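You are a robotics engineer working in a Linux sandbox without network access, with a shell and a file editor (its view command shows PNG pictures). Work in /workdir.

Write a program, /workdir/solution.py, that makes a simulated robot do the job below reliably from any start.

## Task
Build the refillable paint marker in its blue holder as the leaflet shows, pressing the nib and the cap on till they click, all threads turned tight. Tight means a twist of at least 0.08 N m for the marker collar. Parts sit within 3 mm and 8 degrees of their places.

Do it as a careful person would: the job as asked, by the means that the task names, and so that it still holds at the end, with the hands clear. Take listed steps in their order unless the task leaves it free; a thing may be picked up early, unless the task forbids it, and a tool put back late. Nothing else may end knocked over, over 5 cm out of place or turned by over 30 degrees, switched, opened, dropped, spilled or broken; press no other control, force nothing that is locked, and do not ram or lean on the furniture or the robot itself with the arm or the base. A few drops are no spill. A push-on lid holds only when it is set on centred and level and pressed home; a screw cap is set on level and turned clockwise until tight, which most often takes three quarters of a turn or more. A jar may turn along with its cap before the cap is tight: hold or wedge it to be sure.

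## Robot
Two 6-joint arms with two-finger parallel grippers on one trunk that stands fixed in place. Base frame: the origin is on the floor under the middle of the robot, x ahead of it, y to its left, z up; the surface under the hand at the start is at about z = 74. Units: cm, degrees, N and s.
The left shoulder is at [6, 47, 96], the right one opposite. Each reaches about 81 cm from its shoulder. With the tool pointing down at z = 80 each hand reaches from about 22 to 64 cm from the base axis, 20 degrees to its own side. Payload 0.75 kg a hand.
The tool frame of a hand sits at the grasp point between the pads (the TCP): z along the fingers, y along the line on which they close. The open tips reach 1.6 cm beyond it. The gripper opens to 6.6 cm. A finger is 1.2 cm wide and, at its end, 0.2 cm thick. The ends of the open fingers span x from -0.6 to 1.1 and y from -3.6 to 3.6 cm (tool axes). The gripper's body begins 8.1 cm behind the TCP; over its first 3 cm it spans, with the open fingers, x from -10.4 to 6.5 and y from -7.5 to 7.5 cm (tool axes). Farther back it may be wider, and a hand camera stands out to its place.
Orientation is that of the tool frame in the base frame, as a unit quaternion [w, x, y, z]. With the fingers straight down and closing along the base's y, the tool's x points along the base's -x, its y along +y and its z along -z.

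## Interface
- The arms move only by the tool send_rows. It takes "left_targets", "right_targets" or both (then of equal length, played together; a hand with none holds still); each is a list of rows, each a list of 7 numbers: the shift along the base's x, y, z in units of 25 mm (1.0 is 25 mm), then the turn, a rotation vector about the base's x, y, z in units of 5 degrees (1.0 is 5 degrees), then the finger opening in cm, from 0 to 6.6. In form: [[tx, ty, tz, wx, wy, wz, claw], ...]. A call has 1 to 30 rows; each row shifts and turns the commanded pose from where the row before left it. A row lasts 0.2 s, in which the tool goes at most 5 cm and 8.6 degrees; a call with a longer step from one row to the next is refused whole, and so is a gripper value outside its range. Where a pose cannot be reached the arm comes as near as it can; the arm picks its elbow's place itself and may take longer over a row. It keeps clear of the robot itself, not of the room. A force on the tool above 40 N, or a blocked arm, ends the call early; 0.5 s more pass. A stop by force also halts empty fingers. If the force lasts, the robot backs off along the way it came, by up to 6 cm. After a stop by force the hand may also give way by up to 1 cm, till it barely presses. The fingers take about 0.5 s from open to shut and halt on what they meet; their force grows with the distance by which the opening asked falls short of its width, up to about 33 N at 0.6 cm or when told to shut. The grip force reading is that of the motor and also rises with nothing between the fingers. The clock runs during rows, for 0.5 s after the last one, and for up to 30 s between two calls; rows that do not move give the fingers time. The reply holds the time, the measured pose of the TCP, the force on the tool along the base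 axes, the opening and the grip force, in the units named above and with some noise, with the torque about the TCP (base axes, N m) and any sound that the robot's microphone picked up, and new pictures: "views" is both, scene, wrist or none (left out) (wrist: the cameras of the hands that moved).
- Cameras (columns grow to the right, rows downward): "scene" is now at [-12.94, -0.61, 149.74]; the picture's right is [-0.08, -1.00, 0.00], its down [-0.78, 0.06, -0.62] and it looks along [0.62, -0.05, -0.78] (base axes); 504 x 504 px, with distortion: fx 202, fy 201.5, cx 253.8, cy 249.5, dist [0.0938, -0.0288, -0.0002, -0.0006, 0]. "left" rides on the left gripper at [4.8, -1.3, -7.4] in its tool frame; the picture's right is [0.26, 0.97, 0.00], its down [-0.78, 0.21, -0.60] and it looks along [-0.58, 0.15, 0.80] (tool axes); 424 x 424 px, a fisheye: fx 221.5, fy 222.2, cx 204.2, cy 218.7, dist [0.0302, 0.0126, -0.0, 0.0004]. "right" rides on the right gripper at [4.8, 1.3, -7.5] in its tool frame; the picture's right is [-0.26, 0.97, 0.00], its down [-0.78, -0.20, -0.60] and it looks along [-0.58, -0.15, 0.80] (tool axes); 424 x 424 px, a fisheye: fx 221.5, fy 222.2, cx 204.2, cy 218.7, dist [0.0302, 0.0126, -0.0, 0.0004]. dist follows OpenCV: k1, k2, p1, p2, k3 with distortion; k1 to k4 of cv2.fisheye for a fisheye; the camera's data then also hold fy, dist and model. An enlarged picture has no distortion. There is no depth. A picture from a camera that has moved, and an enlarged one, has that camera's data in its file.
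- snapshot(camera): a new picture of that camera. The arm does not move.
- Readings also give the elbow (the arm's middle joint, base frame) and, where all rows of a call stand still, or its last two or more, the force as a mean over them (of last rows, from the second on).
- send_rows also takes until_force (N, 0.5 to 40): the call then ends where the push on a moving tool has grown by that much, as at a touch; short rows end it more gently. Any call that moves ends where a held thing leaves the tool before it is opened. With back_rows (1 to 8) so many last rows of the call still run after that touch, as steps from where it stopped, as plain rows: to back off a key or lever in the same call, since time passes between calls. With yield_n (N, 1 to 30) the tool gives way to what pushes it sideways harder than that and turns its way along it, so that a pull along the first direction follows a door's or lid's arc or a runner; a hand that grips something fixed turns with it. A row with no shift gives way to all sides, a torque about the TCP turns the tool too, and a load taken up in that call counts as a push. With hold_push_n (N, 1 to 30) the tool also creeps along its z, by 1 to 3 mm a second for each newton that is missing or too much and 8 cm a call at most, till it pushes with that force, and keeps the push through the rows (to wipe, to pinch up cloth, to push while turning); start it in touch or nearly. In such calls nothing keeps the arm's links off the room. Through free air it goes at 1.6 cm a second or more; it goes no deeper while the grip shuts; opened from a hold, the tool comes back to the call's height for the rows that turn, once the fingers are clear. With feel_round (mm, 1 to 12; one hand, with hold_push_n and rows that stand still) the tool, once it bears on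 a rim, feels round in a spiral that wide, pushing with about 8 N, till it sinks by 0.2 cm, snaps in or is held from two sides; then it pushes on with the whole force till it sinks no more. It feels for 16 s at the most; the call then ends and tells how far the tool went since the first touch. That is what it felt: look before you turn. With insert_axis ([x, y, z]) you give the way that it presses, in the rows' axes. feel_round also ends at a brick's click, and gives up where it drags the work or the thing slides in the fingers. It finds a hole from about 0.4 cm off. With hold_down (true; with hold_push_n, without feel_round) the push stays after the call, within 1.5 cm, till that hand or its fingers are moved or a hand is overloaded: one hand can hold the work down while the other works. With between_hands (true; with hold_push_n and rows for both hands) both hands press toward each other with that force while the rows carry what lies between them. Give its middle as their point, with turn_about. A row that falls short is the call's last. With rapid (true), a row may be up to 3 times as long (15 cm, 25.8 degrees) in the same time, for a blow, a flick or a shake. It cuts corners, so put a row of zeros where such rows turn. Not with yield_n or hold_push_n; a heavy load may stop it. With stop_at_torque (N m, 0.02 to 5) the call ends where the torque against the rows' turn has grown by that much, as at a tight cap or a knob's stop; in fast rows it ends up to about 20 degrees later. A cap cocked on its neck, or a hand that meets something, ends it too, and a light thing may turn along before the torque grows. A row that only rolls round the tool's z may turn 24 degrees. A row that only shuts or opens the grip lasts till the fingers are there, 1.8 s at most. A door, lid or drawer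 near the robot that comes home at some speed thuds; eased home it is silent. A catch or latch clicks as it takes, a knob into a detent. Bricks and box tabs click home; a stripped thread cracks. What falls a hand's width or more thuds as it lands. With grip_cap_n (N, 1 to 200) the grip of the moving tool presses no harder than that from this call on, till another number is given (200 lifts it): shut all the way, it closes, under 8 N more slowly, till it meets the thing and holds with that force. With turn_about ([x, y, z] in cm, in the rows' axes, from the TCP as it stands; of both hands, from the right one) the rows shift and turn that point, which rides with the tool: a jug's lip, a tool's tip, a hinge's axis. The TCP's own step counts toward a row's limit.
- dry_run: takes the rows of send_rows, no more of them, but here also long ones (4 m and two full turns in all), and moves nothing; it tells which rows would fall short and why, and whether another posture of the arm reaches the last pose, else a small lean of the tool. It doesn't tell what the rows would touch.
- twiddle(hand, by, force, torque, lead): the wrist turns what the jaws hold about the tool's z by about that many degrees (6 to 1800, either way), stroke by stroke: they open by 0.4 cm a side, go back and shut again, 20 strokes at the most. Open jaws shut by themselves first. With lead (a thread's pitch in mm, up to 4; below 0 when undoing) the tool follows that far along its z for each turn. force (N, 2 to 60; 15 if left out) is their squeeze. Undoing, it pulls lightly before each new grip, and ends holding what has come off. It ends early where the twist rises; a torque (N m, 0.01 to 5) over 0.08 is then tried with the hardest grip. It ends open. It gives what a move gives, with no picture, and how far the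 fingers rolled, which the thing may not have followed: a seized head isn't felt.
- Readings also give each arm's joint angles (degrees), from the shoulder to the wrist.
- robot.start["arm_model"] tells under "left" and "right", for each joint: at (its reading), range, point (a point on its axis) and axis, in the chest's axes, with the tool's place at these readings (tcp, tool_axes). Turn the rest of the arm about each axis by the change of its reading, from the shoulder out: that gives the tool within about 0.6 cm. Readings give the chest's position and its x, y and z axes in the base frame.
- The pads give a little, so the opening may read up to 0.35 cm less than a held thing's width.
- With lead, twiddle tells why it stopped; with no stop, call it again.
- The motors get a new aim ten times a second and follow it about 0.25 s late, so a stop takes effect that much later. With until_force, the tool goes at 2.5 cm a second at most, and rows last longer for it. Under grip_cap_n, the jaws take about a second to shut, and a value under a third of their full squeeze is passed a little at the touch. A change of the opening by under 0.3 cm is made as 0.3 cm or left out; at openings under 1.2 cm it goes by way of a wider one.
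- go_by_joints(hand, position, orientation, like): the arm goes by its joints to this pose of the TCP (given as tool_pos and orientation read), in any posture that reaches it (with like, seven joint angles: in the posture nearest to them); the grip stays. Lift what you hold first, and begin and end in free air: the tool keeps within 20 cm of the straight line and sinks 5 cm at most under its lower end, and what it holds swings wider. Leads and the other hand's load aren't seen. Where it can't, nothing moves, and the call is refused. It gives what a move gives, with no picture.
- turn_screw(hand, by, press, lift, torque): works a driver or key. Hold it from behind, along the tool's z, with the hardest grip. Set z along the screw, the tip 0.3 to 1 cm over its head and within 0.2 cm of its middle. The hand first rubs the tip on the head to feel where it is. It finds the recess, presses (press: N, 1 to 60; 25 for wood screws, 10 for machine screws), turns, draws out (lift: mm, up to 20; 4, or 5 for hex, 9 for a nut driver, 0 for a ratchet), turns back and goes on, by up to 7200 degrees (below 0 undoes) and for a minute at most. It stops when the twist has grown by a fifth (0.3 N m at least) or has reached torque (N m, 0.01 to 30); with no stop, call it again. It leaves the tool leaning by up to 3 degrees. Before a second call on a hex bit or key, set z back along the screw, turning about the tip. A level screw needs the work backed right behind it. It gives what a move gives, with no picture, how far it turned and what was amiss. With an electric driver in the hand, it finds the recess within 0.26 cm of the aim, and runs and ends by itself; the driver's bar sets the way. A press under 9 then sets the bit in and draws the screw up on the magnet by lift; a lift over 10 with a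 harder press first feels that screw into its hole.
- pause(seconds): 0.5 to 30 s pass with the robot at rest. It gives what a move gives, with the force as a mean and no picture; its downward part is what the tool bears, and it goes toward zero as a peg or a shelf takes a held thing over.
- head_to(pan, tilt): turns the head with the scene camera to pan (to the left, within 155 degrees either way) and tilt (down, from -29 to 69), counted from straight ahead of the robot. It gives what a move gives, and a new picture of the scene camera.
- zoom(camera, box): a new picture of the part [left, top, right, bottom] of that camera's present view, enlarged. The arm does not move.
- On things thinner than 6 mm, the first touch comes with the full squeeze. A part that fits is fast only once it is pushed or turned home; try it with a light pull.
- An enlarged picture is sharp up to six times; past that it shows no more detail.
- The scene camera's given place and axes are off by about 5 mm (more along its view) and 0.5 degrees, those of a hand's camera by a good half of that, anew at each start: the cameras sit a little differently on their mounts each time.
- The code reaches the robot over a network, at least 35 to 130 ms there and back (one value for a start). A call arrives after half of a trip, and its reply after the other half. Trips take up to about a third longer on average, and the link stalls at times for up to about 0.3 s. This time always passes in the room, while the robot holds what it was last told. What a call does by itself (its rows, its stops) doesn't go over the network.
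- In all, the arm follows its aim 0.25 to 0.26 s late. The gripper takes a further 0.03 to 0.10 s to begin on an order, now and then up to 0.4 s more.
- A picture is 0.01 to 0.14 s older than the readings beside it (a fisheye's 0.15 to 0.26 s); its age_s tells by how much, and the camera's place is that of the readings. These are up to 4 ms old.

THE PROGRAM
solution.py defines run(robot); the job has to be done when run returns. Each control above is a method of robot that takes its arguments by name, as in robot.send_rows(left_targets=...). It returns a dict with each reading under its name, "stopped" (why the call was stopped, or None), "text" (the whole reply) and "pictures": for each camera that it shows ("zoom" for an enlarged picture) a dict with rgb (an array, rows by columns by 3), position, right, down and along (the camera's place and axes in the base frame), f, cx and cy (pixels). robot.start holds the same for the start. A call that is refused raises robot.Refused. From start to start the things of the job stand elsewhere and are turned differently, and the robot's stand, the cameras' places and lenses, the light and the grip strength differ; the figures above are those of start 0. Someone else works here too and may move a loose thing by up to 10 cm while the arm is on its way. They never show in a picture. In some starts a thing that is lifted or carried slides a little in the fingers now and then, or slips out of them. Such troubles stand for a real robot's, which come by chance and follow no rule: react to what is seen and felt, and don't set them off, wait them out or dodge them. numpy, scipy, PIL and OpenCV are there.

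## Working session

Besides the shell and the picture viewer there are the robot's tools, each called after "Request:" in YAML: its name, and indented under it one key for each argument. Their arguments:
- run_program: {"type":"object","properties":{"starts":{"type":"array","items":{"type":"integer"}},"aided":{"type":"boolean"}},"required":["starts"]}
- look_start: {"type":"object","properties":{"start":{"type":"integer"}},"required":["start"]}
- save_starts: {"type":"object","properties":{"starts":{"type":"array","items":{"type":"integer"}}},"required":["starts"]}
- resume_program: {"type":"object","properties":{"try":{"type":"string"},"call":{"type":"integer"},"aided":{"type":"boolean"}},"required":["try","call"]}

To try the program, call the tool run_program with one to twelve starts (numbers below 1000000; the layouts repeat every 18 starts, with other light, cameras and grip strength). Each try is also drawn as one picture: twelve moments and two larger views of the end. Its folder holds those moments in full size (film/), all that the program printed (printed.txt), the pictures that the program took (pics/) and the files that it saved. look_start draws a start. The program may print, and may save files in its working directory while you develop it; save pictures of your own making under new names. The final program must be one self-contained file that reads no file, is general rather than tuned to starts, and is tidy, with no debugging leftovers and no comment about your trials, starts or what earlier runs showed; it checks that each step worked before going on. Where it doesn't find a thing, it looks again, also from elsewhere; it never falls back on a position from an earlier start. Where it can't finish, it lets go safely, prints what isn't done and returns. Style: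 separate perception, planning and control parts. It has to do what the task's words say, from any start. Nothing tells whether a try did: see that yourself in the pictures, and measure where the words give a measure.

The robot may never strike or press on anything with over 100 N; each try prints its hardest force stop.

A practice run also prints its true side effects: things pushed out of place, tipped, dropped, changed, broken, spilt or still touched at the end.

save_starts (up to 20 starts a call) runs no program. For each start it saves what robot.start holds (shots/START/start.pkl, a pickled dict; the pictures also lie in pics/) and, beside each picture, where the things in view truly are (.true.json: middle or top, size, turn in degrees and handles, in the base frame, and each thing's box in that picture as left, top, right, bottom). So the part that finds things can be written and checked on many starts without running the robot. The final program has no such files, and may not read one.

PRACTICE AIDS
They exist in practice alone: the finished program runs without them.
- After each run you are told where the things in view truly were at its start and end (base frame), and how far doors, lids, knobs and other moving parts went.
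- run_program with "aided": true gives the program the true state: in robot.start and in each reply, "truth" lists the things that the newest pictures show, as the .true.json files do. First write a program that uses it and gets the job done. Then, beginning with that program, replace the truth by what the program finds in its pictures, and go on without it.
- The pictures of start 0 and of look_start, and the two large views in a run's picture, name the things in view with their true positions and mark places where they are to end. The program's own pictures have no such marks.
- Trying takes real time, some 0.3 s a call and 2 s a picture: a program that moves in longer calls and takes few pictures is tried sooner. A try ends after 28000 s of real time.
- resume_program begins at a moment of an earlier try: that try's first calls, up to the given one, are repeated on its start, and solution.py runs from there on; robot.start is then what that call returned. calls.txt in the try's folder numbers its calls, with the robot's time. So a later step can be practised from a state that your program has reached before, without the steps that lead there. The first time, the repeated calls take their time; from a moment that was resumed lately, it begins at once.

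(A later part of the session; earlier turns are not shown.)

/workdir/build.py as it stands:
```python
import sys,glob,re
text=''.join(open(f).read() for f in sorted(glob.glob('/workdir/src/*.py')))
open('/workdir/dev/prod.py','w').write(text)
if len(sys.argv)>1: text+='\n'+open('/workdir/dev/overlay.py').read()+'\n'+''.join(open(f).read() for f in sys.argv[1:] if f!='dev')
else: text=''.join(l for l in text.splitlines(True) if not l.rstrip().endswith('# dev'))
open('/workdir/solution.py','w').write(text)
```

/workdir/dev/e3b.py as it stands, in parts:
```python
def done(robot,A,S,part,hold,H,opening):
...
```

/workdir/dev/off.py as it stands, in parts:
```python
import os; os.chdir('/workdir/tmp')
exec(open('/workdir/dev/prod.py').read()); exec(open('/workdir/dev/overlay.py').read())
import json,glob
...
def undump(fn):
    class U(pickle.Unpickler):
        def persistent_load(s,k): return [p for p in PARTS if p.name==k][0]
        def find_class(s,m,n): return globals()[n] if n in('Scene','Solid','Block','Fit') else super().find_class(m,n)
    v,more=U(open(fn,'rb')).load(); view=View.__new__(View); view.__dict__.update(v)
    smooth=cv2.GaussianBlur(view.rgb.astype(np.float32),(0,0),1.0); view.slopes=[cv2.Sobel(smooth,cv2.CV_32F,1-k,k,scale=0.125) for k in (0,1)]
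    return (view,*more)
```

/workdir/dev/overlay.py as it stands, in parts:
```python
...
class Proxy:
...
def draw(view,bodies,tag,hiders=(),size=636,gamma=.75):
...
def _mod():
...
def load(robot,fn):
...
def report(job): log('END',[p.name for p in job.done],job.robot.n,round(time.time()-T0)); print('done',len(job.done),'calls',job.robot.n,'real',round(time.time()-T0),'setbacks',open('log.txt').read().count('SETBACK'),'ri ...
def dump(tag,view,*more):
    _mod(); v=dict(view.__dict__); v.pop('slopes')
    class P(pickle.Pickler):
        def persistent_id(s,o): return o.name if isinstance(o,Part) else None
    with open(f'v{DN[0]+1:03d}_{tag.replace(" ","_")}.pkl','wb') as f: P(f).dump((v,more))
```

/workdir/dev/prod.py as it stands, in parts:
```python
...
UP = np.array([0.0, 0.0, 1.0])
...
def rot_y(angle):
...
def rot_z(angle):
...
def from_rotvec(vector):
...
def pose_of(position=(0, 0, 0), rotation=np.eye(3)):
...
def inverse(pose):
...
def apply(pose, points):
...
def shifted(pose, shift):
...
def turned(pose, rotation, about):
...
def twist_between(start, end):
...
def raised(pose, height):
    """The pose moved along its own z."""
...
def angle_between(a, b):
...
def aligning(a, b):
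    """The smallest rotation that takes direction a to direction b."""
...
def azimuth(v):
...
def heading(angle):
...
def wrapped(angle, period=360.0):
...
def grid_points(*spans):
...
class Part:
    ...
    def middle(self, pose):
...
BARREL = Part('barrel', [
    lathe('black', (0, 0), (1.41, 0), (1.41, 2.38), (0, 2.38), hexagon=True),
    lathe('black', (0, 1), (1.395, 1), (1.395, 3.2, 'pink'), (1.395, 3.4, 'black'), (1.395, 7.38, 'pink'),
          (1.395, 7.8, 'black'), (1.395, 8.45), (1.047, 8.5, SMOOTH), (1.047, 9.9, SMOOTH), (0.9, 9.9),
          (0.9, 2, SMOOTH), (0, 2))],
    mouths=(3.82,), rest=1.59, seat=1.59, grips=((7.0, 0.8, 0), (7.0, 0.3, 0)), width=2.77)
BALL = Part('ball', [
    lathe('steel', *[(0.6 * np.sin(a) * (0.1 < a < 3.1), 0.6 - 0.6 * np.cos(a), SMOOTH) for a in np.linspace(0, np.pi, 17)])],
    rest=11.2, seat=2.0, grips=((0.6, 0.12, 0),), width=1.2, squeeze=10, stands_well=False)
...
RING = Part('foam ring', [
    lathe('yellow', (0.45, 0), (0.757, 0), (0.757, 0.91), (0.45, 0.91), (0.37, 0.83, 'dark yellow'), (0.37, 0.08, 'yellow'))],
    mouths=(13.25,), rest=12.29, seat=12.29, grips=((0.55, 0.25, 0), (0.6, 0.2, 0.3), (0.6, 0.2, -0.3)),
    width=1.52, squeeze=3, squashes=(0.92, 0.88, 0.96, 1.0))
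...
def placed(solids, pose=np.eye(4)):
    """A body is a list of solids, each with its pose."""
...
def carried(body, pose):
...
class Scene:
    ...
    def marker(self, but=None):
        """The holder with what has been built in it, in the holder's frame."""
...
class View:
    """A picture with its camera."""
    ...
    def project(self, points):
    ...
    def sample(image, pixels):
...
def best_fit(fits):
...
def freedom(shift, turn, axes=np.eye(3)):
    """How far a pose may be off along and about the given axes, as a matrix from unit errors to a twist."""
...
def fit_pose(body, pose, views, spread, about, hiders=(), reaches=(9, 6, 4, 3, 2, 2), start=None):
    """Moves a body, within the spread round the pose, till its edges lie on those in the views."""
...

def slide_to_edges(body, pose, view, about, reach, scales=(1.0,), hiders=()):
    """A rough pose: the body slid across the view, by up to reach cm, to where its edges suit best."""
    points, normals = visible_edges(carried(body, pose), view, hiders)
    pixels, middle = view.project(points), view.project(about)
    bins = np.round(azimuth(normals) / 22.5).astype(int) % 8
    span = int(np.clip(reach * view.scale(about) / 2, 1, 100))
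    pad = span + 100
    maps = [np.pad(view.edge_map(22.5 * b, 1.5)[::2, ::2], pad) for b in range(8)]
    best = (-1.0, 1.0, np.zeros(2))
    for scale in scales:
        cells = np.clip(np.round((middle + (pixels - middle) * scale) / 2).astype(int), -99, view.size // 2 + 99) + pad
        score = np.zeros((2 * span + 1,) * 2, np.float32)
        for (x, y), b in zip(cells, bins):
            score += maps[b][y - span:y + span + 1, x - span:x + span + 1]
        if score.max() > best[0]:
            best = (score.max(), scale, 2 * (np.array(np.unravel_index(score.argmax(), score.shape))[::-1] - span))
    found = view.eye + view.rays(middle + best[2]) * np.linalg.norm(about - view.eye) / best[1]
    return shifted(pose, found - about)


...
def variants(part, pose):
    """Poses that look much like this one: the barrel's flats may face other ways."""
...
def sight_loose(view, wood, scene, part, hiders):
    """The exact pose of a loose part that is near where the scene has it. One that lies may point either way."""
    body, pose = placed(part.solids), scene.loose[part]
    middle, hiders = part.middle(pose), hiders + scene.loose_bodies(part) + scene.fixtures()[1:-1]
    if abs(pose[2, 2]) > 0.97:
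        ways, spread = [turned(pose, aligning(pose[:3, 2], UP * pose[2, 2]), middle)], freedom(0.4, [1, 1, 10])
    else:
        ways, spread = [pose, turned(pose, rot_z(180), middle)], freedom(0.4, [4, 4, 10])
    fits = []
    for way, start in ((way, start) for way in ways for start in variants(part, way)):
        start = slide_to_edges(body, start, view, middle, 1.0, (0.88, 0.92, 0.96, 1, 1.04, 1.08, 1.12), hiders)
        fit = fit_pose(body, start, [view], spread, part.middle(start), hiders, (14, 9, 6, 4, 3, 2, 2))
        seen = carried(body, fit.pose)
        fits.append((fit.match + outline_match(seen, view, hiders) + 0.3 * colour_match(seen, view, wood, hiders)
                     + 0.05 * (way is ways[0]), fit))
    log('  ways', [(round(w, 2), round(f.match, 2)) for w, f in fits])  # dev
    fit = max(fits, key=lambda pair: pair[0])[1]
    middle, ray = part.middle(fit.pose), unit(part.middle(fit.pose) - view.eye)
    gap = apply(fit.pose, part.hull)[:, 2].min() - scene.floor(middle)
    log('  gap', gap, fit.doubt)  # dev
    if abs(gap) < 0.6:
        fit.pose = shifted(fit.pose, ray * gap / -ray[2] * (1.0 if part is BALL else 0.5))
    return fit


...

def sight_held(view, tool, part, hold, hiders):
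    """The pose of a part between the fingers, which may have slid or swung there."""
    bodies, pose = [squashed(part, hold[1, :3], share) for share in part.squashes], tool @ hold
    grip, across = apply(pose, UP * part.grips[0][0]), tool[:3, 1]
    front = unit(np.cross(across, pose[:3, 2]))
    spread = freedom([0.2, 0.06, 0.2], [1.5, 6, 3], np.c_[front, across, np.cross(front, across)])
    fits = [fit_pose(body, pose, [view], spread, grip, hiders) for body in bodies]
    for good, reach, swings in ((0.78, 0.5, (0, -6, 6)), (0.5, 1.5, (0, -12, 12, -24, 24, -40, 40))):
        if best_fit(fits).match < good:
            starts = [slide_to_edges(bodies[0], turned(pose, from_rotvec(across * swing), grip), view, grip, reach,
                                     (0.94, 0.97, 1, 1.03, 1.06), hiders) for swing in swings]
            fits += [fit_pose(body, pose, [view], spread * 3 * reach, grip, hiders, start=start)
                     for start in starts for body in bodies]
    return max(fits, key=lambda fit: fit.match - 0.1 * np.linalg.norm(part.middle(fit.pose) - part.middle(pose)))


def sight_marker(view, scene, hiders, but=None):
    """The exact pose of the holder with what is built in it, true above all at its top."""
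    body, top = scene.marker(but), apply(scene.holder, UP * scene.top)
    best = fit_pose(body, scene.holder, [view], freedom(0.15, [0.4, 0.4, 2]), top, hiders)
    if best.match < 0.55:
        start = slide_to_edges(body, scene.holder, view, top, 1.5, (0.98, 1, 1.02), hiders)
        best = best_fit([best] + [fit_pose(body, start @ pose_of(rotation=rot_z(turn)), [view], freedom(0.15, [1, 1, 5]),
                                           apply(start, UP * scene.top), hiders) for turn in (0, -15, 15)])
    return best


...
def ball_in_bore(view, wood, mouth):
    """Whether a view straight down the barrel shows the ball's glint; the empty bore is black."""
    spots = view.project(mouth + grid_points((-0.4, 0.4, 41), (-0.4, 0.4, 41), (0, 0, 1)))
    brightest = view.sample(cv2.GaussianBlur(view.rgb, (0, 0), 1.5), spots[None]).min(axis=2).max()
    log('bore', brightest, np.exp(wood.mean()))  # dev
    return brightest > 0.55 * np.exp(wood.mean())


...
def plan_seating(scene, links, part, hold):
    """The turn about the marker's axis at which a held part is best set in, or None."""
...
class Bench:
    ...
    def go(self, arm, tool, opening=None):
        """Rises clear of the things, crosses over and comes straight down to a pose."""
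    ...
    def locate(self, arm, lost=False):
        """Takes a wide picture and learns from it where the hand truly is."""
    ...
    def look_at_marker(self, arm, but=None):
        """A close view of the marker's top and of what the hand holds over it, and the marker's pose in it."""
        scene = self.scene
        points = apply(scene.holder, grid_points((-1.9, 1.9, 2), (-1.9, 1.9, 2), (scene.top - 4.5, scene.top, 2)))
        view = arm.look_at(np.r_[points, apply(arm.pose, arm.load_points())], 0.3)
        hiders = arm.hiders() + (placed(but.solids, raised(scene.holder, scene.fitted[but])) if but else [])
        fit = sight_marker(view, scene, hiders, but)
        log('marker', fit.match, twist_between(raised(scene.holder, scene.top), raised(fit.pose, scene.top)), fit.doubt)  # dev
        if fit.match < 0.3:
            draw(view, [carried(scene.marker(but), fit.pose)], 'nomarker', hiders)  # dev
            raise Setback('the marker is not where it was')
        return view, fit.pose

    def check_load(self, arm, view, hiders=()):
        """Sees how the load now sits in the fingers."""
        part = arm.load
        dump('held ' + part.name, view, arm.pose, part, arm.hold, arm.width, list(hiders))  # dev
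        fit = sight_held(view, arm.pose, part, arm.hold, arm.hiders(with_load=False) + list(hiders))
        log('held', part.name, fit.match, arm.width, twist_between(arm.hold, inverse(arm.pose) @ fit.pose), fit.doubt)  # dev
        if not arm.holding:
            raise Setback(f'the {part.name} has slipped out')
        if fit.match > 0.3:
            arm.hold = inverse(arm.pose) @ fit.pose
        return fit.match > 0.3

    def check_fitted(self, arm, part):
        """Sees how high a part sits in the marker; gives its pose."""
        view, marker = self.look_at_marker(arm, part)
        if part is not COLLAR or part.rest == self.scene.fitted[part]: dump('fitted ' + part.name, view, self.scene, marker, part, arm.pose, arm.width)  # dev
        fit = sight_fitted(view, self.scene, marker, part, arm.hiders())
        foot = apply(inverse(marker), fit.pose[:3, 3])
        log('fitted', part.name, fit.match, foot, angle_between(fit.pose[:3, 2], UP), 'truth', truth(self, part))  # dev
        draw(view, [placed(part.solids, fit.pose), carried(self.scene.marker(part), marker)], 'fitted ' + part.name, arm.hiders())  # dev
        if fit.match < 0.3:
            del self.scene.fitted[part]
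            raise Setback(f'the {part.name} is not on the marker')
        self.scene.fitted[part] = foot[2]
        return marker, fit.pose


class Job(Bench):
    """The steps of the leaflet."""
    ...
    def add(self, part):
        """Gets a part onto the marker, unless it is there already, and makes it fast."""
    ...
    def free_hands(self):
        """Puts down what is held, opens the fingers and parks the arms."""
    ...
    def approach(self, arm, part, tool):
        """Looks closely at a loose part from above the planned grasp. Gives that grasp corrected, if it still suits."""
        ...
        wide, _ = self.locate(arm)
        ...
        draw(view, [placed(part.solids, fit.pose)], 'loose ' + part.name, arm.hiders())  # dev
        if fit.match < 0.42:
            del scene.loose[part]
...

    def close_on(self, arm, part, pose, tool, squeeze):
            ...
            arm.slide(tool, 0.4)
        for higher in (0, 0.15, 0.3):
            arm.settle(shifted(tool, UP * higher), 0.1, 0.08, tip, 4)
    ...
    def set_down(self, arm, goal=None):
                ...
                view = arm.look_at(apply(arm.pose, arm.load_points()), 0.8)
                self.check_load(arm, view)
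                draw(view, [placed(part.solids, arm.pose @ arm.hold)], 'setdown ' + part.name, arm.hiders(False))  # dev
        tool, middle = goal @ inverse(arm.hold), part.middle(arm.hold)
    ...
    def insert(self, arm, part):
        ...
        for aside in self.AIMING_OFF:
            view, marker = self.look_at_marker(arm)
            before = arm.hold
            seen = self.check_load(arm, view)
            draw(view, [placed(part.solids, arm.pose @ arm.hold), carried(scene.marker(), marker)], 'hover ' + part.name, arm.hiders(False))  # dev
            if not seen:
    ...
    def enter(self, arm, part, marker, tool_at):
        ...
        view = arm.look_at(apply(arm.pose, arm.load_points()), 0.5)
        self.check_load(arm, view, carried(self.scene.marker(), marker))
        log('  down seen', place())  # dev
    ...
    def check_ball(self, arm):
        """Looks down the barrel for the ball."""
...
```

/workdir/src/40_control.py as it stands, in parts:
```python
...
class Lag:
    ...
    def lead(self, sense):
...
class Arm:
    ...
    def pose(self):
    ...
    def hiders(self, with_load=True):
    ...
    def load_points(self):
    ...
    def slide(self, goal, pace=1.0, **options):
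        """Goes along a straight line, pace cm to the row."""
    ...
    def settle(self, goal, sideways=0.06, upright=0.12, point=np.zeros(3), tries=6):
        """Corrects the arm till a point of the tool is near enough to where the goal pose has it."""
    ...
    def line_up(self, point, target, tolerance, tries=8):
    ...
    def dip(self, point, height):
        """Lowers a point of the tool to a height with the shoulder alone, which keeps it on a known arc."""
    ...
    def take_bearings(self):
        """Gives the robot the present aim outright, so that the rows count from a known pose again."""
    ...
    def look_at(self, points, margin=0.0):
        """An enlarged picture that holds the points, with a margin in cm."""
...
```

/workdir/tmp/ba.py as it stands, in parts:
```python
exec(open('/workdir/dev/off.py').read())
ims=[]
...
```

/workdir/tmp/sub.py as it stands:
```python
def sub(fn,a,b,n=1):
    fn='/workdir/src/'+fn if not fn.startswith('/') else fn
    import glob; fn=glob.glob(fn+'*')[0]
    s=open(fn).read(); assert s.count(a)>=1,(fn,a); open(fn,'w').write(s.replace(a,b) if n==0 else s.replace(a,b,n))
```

View /workdir/tmp/m.png

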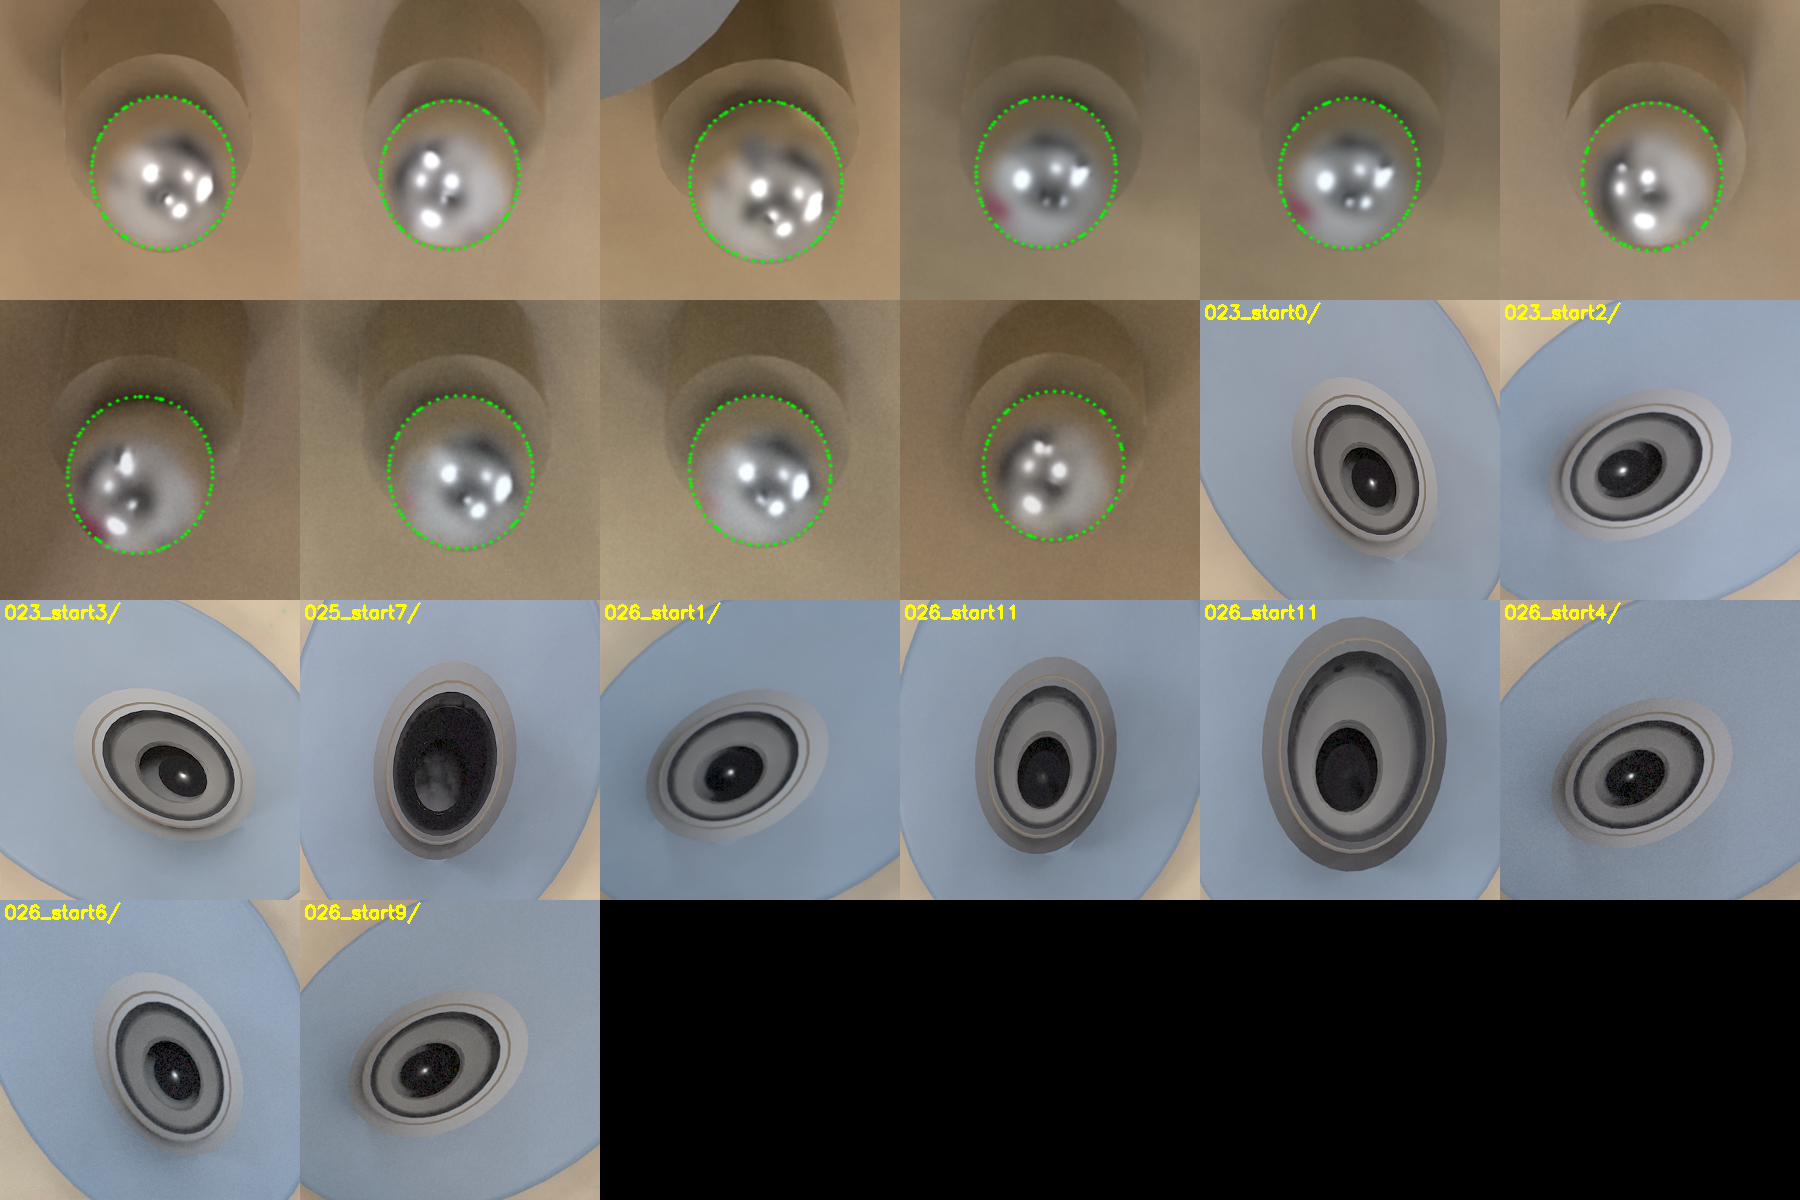

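```bash
cd /workdir && python3 - <<'EOF'
exec(open('/workdir/tmp/sub.py').read())
sub('27','''    """Whether a view straight down the barrel shows the ball's glint; the empty bore is black."""
    spots = view.project(mouth + grid_points((-0.4, 0.4, 41), (-0.4, 0.4, 41), (0, 0, 1)))
    brightest = view.sample(cv2.GaussianBlur(view.rgb, (0, 0), 1.5), spots[None]).min(axis=2).max()
    log('bore', brightest, np.exp(wood.mean()))  # dev
    return brightest > 0.55 * np.exp(wood.mean())
''','''    """Whether a view straight down the barrel shows the ball: it shines in the bore's wall, which otherwise is black."""
    spots = view.project(mouth + np.linspace(0.3, 0.75, 10)[:, None, None] * heading(np.arange(0, 360, 10.0)))
    shine = np.percentile(view.sample(view.rgb, spots).min(axis=2), 70) / np.exp(wood.mean())
    log('bore', shine)  # dev
    return shine > 0.2
''')
sub('27','''        ways, spread = [turned(pose, aligning(pose[:3, 2], UP * pose[2, 2]), middle)], freedom(0.4, [1, 1, 10])
    else:
        ways, spread = [pose, turned(pose, rot_z(180), middle)], freedom(0.4, [4, 4, 10])
''','''        pose, flip, tilt = turned(pose, aligning(pose[:3, 2], UP * pose[2, 2]), middle), rot_y(180), 1
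    else:
        flip, tilt = rot_z(180), 4
    ways, spread = [pose] + [turned(pose, flip, middle)] * (part not in (BALL, RING)), freedom(0.4, [tilt, tilt, 10])
''')
sub('27','One that lies may point either way.','It may point either way.')
sub('50','if fit.match < 0.42:','if fit.match < (0.3 if part is BALL else 0.42):')
sub('50','for higher in (0, 0.15, 0.3):','for higher in (0, 0.1, 0.2, 0.3):')

# two views at the marker
sub('20','''def slide_to_edges(''','''def fit_in_turn(body, pose, views, spread, about, hiders, start=None):
    """Fits a body in the first view and then, if closer ones follow, in all of them."""
    fit = fit_pose(body, pose, views[:1], spread, about, hiders, start=start)
    return fit_pose(body, pose, views, spread, about, hiders, (7, 5, 3, 2, 2), fit.pose) if views[1:] else fit


def slide_to_edges(''')
sub('27','def sight_held(view, tool,','def sight_held(views, tool,')
sub('27','''    fits = [fit_pose(body, pose, [view], spread, grip, hiders) for body in bodies]
''','''    fits = [fit_in_turn(body, start, views, spread, grip, hiders) for body in bodies for start in variants(part, pose)]
''')
sub('27','from_rotvec(across * swing), grip), view, grip, reach,','from_rotvec(across * swing), grip), views[0], grip, reach,')
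sub('27','fits += [fit_pose(body, pose, [view], spread * 3 * reach, grip, hiders, start=start)','fits += [fit_in_turn(body, pose, views, spread * 3 * reach, grip, hiders, start)')
sub('27','''    return max(fits, key=lambda fit: fit.match - 0.1 * np.linalg.norm(part.middle(fit.pose) - part.middle(pose)))''',
'''    return max(fits, key=lambda fit: fit.match - 0.1 * np.linalg.norm(part.middle(fit.pose) - part.middle(pose))
               - 0.001 * abs(twist_between(pose, fit.pose)[3:] @ pose[:3, 2]))''')
sub('27','def sight_marker(view, scene,','def sight_marker(views, scene,')
sub('27','best = fit_pose(body, scene.holder, [view], freedom(0.15','best = fit_in_turn(body, scene.holder, views, freedom(0.15')
sub('27','slide_to_edges(body, scene.holder, view, top, 1.5','slide_to_edges(body, scene.holder, views[0], top, 1.5')
sub('27','''best_fit([best] + [fit_pose(body, start @ pose_of(rotation=rot_z(turn)), [view], freedom(0.15, [1, 1, 5]),
                                           apply(''','''best_fit([best] + [fit_in_turn(body, start @ pose_of(rotation=rot_z(turn)), views, freedom(0.15, [1, 1, 5]),
                                              apply(''')
sub('50','''        """A close view of the marker's top and of what the hand holds over it, and the marker's pose in it."""
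        scene = self.scene
        points = apply(scene.holder, grid_points((-1.9, 1.9, 2), (-1.9, 1.9, 2), (scene.top - 4.5, scene.top, 2)))
        view = arm.look_at(np.r_[points, apply(arm.pose, arm.load_points())], 0.3)
''','''        """Close views of the marker's top and of what the hand holds over it, and the marker's pose in them."""
        scene = self.scene

        def column(low, high):
            return apply(raised(scene.holder, scene.top), grid_points((-1.9, 1.9, 2), (-1.9, 1.9, 2), (low, high, 2)))

        views = [arm.look_at(np.r_[column(-4.5, 0), apply(arm.pose, arm.load_points())], 0.3)]
        if arm.load is BARREL:
            views.append(arm.look_at(column(-1, 3.5)))
''')
sub('50','fit = sight_marker(view, scene, hiders, but)','fit = sight_marker(views, scene, hiders, but)')
sub('50',"draw(view, [carried(scene.marker(but), fit.pose)], 'nomarker', hiders)","draw(views[0], [carried(scene.marker(but), fit.pose)], 'nomarker', hiders)")
sub('50','''        return view, fit.pose

    def check_load(self, arm, view, hiders=()):''','''        return views, fit.pose

    def check_load(self, arm, views, hiders=()):''')
sub('50',"dump('held ' + part.name, view, arm.pose","dump('held ' + part.name, views, arm.pose")
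sub('50',"fit = sight_held(view, arm.pose","fit = sight_held(views, arm.pose")
sub('50','''        view, marker = self.look_at_marker(arm, part)''','''        (view,), marker = self.look_at_marker(arm, part)''')
sub('50','''                self.check_load(arm, view)
                draw(view''','''                self.check_load(arm, [view])
                draw(view''')
sub('50','''            view, marker = self.look_at_marker(arm)
            before = arm.hold
            seen = self.check_load(arm, view)
            draw(view,''','''            views, marker = self.look_at_marker(arm)
            before = arm.hold
            seen = self.check_load(arm, views)
            draw(views[-1],''')
sub('50','self.check_load(arm, view, carried(self.scene.marker(), marker))','self.check_load(arm, [view], carried(self.scene.marker(), marker))')
sub('/workdir/dev/overlay.py','''    _mod(); v=dict(view.__dict__); v.pop('slopes')
''','''    _mod(); strip=lambda w:{k:x for k,x in w.__dict__.items() if k!='slopes'}
    v=[strip(w) for w in view] if isinstance(view,list) else strip(view)
''')
sub('/workdir/dev/off.py','''    v,more=U(open(fn,'rb')).load(); view=View.__new__(View); view.__dict__.update(v)
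    smooth=cv2.GaussianBlur(view.rgb.astype(np.float32),(0,0),1.0); view.slopes=[cv2.Sobel(smooth,cv2.CV_32F,1-k,k,scale=0.125) for k in (0,1)]
    return (view,*more)''','''    v,more=U(open(fn,'rb')).load()
    def mk(v):
        view=View.__new__(View); view.__dict__.update(v)
        smooth=cv2.GaussianBlur(view.rgb.astype(np.float32),(0,0),1.0); view.slopes=[cv2.Sobel(smooth,cv2.CV_32F,1-k,k,scale=0.125) for k in (0,1)]
        return view
    return ([mk(w) for w in v] if isinstance(v,list) else mk(v),*more)''')
EOF
python3 build.py dev; cat > tmp/i.py <<'EOF'
exec(open('/workdir/dev/off.py').read())
log=print
for fn in sorted(glob.glob('/workdir/runs/*/v*bore.pkl')):
    view,holder,wood=undump(fn); print(fn[14:],end=' '); ball_in_bore(view,wood,apply(holder,UP*11.49))
EOF
python3 tmp/i.py; grep -h "heard" runs/026_start{4,9}/log.txt | cut -c1-200 | head
```

```text
023_start0/v009_bore.pkl bore 0.34911066744056224
023_start2/v011_bore.pkl bore 0.4036014731059626
023_start3/v011_bore.pkl bore 0.3783806122721847
025_start7/v001_bore.pkl bore 0.03898858137152996
026_start1/v024_bore.pkl bore 0.31970072173647734
026_start11/v026_bore.pkl bore 0.4364380884153205
026_start11/v027_bore.pkl bore 0.4526024620603324
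026_start4/v009_bore.pkl bore 0.3144415774802071
026_start6/v013_bore.pkl bore 0.3507573731032479
026_start9/v010_bore.pkl bore 0.33067998634569096
  # 79 send_rows None |  {'heard': 'thud'}
  # 324 send_rows None |  {'heard': 'snap'}
  # 368 send_rows None |  {'heard': 'snap'}
  # 350 send_rows None |  {'heard': 'snap'}
  # 486 send_rows None |  {'heard': 'snap'}
```

```bash
cd /workdir && sed -i 's/return shine > 0.2$/return shine > 0.17/' src/27_closeup.py && cat > dev/e7.py <<'EOF'
class Exp(Job):
    def insert(self, arm, part):
        scene=self.scene; turn = plan_seating(scene, arm.links, part, arm.hold)
        def tool_at(marker, height): return marker @ pose_of(UP * height, rot_z(turn)) @ inverse(arm.hold)
        self.go(arm, tool_at(scene.holder, scene.top + 1.6)); self.locate(arm)
        for k,(bx,by,yaw,feel) in enumerate([(0,0,0,0),(0,0,0,0),(0,0,0,0),(0.25,0,0,4),(0,0.25,0,4),(-0.2,-0.15,0,4),(0.1,0,6,4)]):
            views, marker = self.look_at_marker(arm); self.check_load(arm, views)
            draw(views[-1], [placed(part.solids, arm.pose @ arm.hold), carried(scene.marker(), marker)], 'hover ' + part.name, arm.hiders(False))
            aimed=shifted(marker,[bx,by,0])@pose_of(rotation=rot_z(yaw)); foot=arm.hold[:3,3]; mouth=part.mouths[0]
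            def place(): p=inverse(marker)@arm.pose@arm.hold; return np.r_[p[:3,3],wrapped(azimuth(p[:3,0]),60),angle_between(p[:3,2],UP)]
            arm.settle(tool_at(aimed, self.scene.top + 0.5), 0.15, 0.2, foot, 3)
            arm.line_up(foot, apply(aimed, UP * mouth), 0.05); b=place()
            arm.dip(foot, apply(aimed, UP * (mouth - 0.5))[2]); log('TRY',bx,by,yaw,b,'->',place(),'IN' if place()[2]<mouth-.18 else 'RIM')
            if feel and place()[2]>mouth-.18:
                t0=arm.reply['clock']
                arm.reply=self.robot.send_rows(**{arm.side+'_targets':[[0,0,0,0,0,0,0]]*3},hold_push_n=4,feel_round=feel,insert_axis=[0,0,-1])
                log('FEEL',place(),arm.reply['clock']-t0,arm.reply['stopped'],arm.reply['text'][:arm.reply['text'].find('clock')][:400],arm.reply[arm.side+'_wrist_force'])
                arm.aim,arm.aim_known=arm.joints+arm.lag.lead(0),False
                views,m2=self.look_at_marker(arm); self.check_load(arm,views,carried(scene.marker(),m2)); log('  seen',place())
                draw(views[-1], [placed(part.solids, arm.pose @ arm.hold), carried(scene.marker(), m2)], 'felt', arm.hiders(False))
            for _ in range(3):
                if place()[2]<4.4: arm.slide(shifted(arm.pose, UP * (5.0-place()[2])), 0.3, free=False)
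            arm.take_bearings(); arm.slide(tool_at(marker, scene.top + 1.2), 0.4, rest=2)
        Job.insert(self,arm,part)
def run(robot):
    robot=Proxy(robot); job=Exp(robot)
    try:
        job.add(BARREL); job.done.append(BARREL)
        arm=[a for a in job.arms.values() if not a.parked][0]; job.scene.fitted[BALL]=2; job.check_ball(arm)
    except Setback as s: log('SETBACK',s)
    job.free_hands(); report(job)
EOF
python3 build.py dev/e7.py
```

```text
(no output)
```

Request:
run_program:
  starts: [1,11,8]
  aided: true

```text
start 1: the program ran to its end; ended at 224 s after 147 calls; force stops 0; side effects: none; picture: runs/027_start1/film.png
truly, at the start (base frame, cm): marker barrel middle [48.6, -7.7, 80.1], turned -128.0 degrees; mixing ball middle [37.5, 16.5, 76.8], turned 90.0 degrees; marker valve middle [37.8, -10.7, 77.2], turned -43.0 degrees; foam ring middle [47.2, -18.8, 75.6], turned 10.0 degrees; marker collar middle [55.4, -9.3, 77.4], turned 8.0 degrees; felt nib middle [50.5, -21.3, 75.6], turned 0.0 degrees; broad marker cap middle [42.8, 11.8, 78.0], turned 92.0 degrees; marker parts board middle [44.5, 2.5, 75.8], turned -90.0 degrees; marker holder middle [49.5, 2.5, 77.1], turned -90.0 degrees
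truly, at the end (base frame, cm): marker barrel middle [49.4, 2.5, 81.7], turned -91.0 degrees; mixing ball middle [37.5, 16.5, 76.8], turned 90.0 degrees; marker valve middle [37.8, -10.7, 77.2], turned -43.0 degrees; foam ring middle [47.2, -18.8, 75.6], turned 10.0 degrees; marker collar middle [55.4, -9.3, 77.4], turned 8.0 degrees; felt nib middle [50.5, -21.3, 75.6], turned 0.0 degrees; broad marker cap middle [42.8, 11.8, 78.0], turned 92.0 degrees
done 1 calls 147 real 455 setbacks 1 rims 4

start 11: the program ran to its end; ended at 287 s after 181 calls; force stops 0; side effects: none; picture: runs/027_start11/film.png
truly, at the start (base frame, cm): marker barrel middle [52.5, -4.9, 75.4], turned -127.0 degrees; mixing ball middle [27.5, 21.5, 76.8], turned 90.0 degrees; marker valve middle [38.0, 28.0, 77.2], turned 49.0 degrees; foam ring middle [31.3, -17.1, 74.4], turned -106.0 degrees; marker collar middle [31.9, -5.5, 77.4], turned -99.0 degrees; felt nib middle [48.9, 12.9, 75.6], turned 57.0 degrees; broad marker cap middle [37.6, -18.8, 75.5], turned -1.0 degrees; marker holder middle [39.5, 7.5, 77.1], turned -90.0 degrees; marker parts board middle [34.5, 7.5, 75.8], turned -90.0 degrees; marker leaflet middle [65.5, 5.2, 87.3], turned -80.0 degrees
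truly, at the end (base frame, cm): marker barrel middle [39.4, 7.5, 81.7], turned -29.0 degrees; mixing ball middle [27.5, 21.5, 76.8], turned 90.0 degrees; marker valve middle [38.0, 28.0, 77.2], turned 49.0 degrees; foam ring middle [31.3, -17.1, 74.4], turned -106.0 degrees; marker collar middle [31.9, -5.5, 77.4], turned -99.0 degrees; felt nib middle [48.9, 12.9, 75.6], turned 57.0 degrees; broad marker cap middle [37.6, -18.8, 75.5], turned -1.0 degrees
done 1 calls 181 real 557 setbacks 1 rims 6

start 8: the program ran to its end; ended at 221 s after 141 calls; force stops 0; side effects: none; picture: runs/027_start8/film.png
truly, at the start (base frame, cm): marker barrel middle [36.3, 21.6, 80.1], turned 24.0 degrees; mixing ball middle [32.5, 26.5, 76.8], turned 90.0 degrees; marker valve middle [34.3, 9.2, 77.2], turned -54.0 degrees; foam ring middle [44.5, 30.8, 75.6], turned -12.0 degrees; marker collar middle [57.5, -3.9, 75.3], turned -75.0 degrees; broad marker cap middle [45.5, -0.3, 78.0], turned 54.0 degrees; marker parts board middle [39.5, 12.5, 75.8], turned -90.0 degrees; marker holder middle [44.5, 12.5, 77.1], turned -90.0 degrees; marker leaflet middle [73.2, 23.6, 87.3], turned -94.0 degrees
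truly, at the end (base frame, cm): marker barrel middle [44.6, 12.4, 81.7], turned 30.0 degrees; marker valve middle [34.3, 9.2, 77.2], turned -54.0 degrees; foam ring middle [44.5, 30.8, 75.6], turned -12.0 degrees; marker collar middle [57.5, -3.9, 75.3], turned -75.0 degrees; felt nib middle [53.1, 6.3, 75.6], turned -155.0 degrees; broad marker cap middle [45.5, -0.3, 78.0], turned 54.0 degrees
done 1 calls 141 real 434 setbacks 1 rims 4
```

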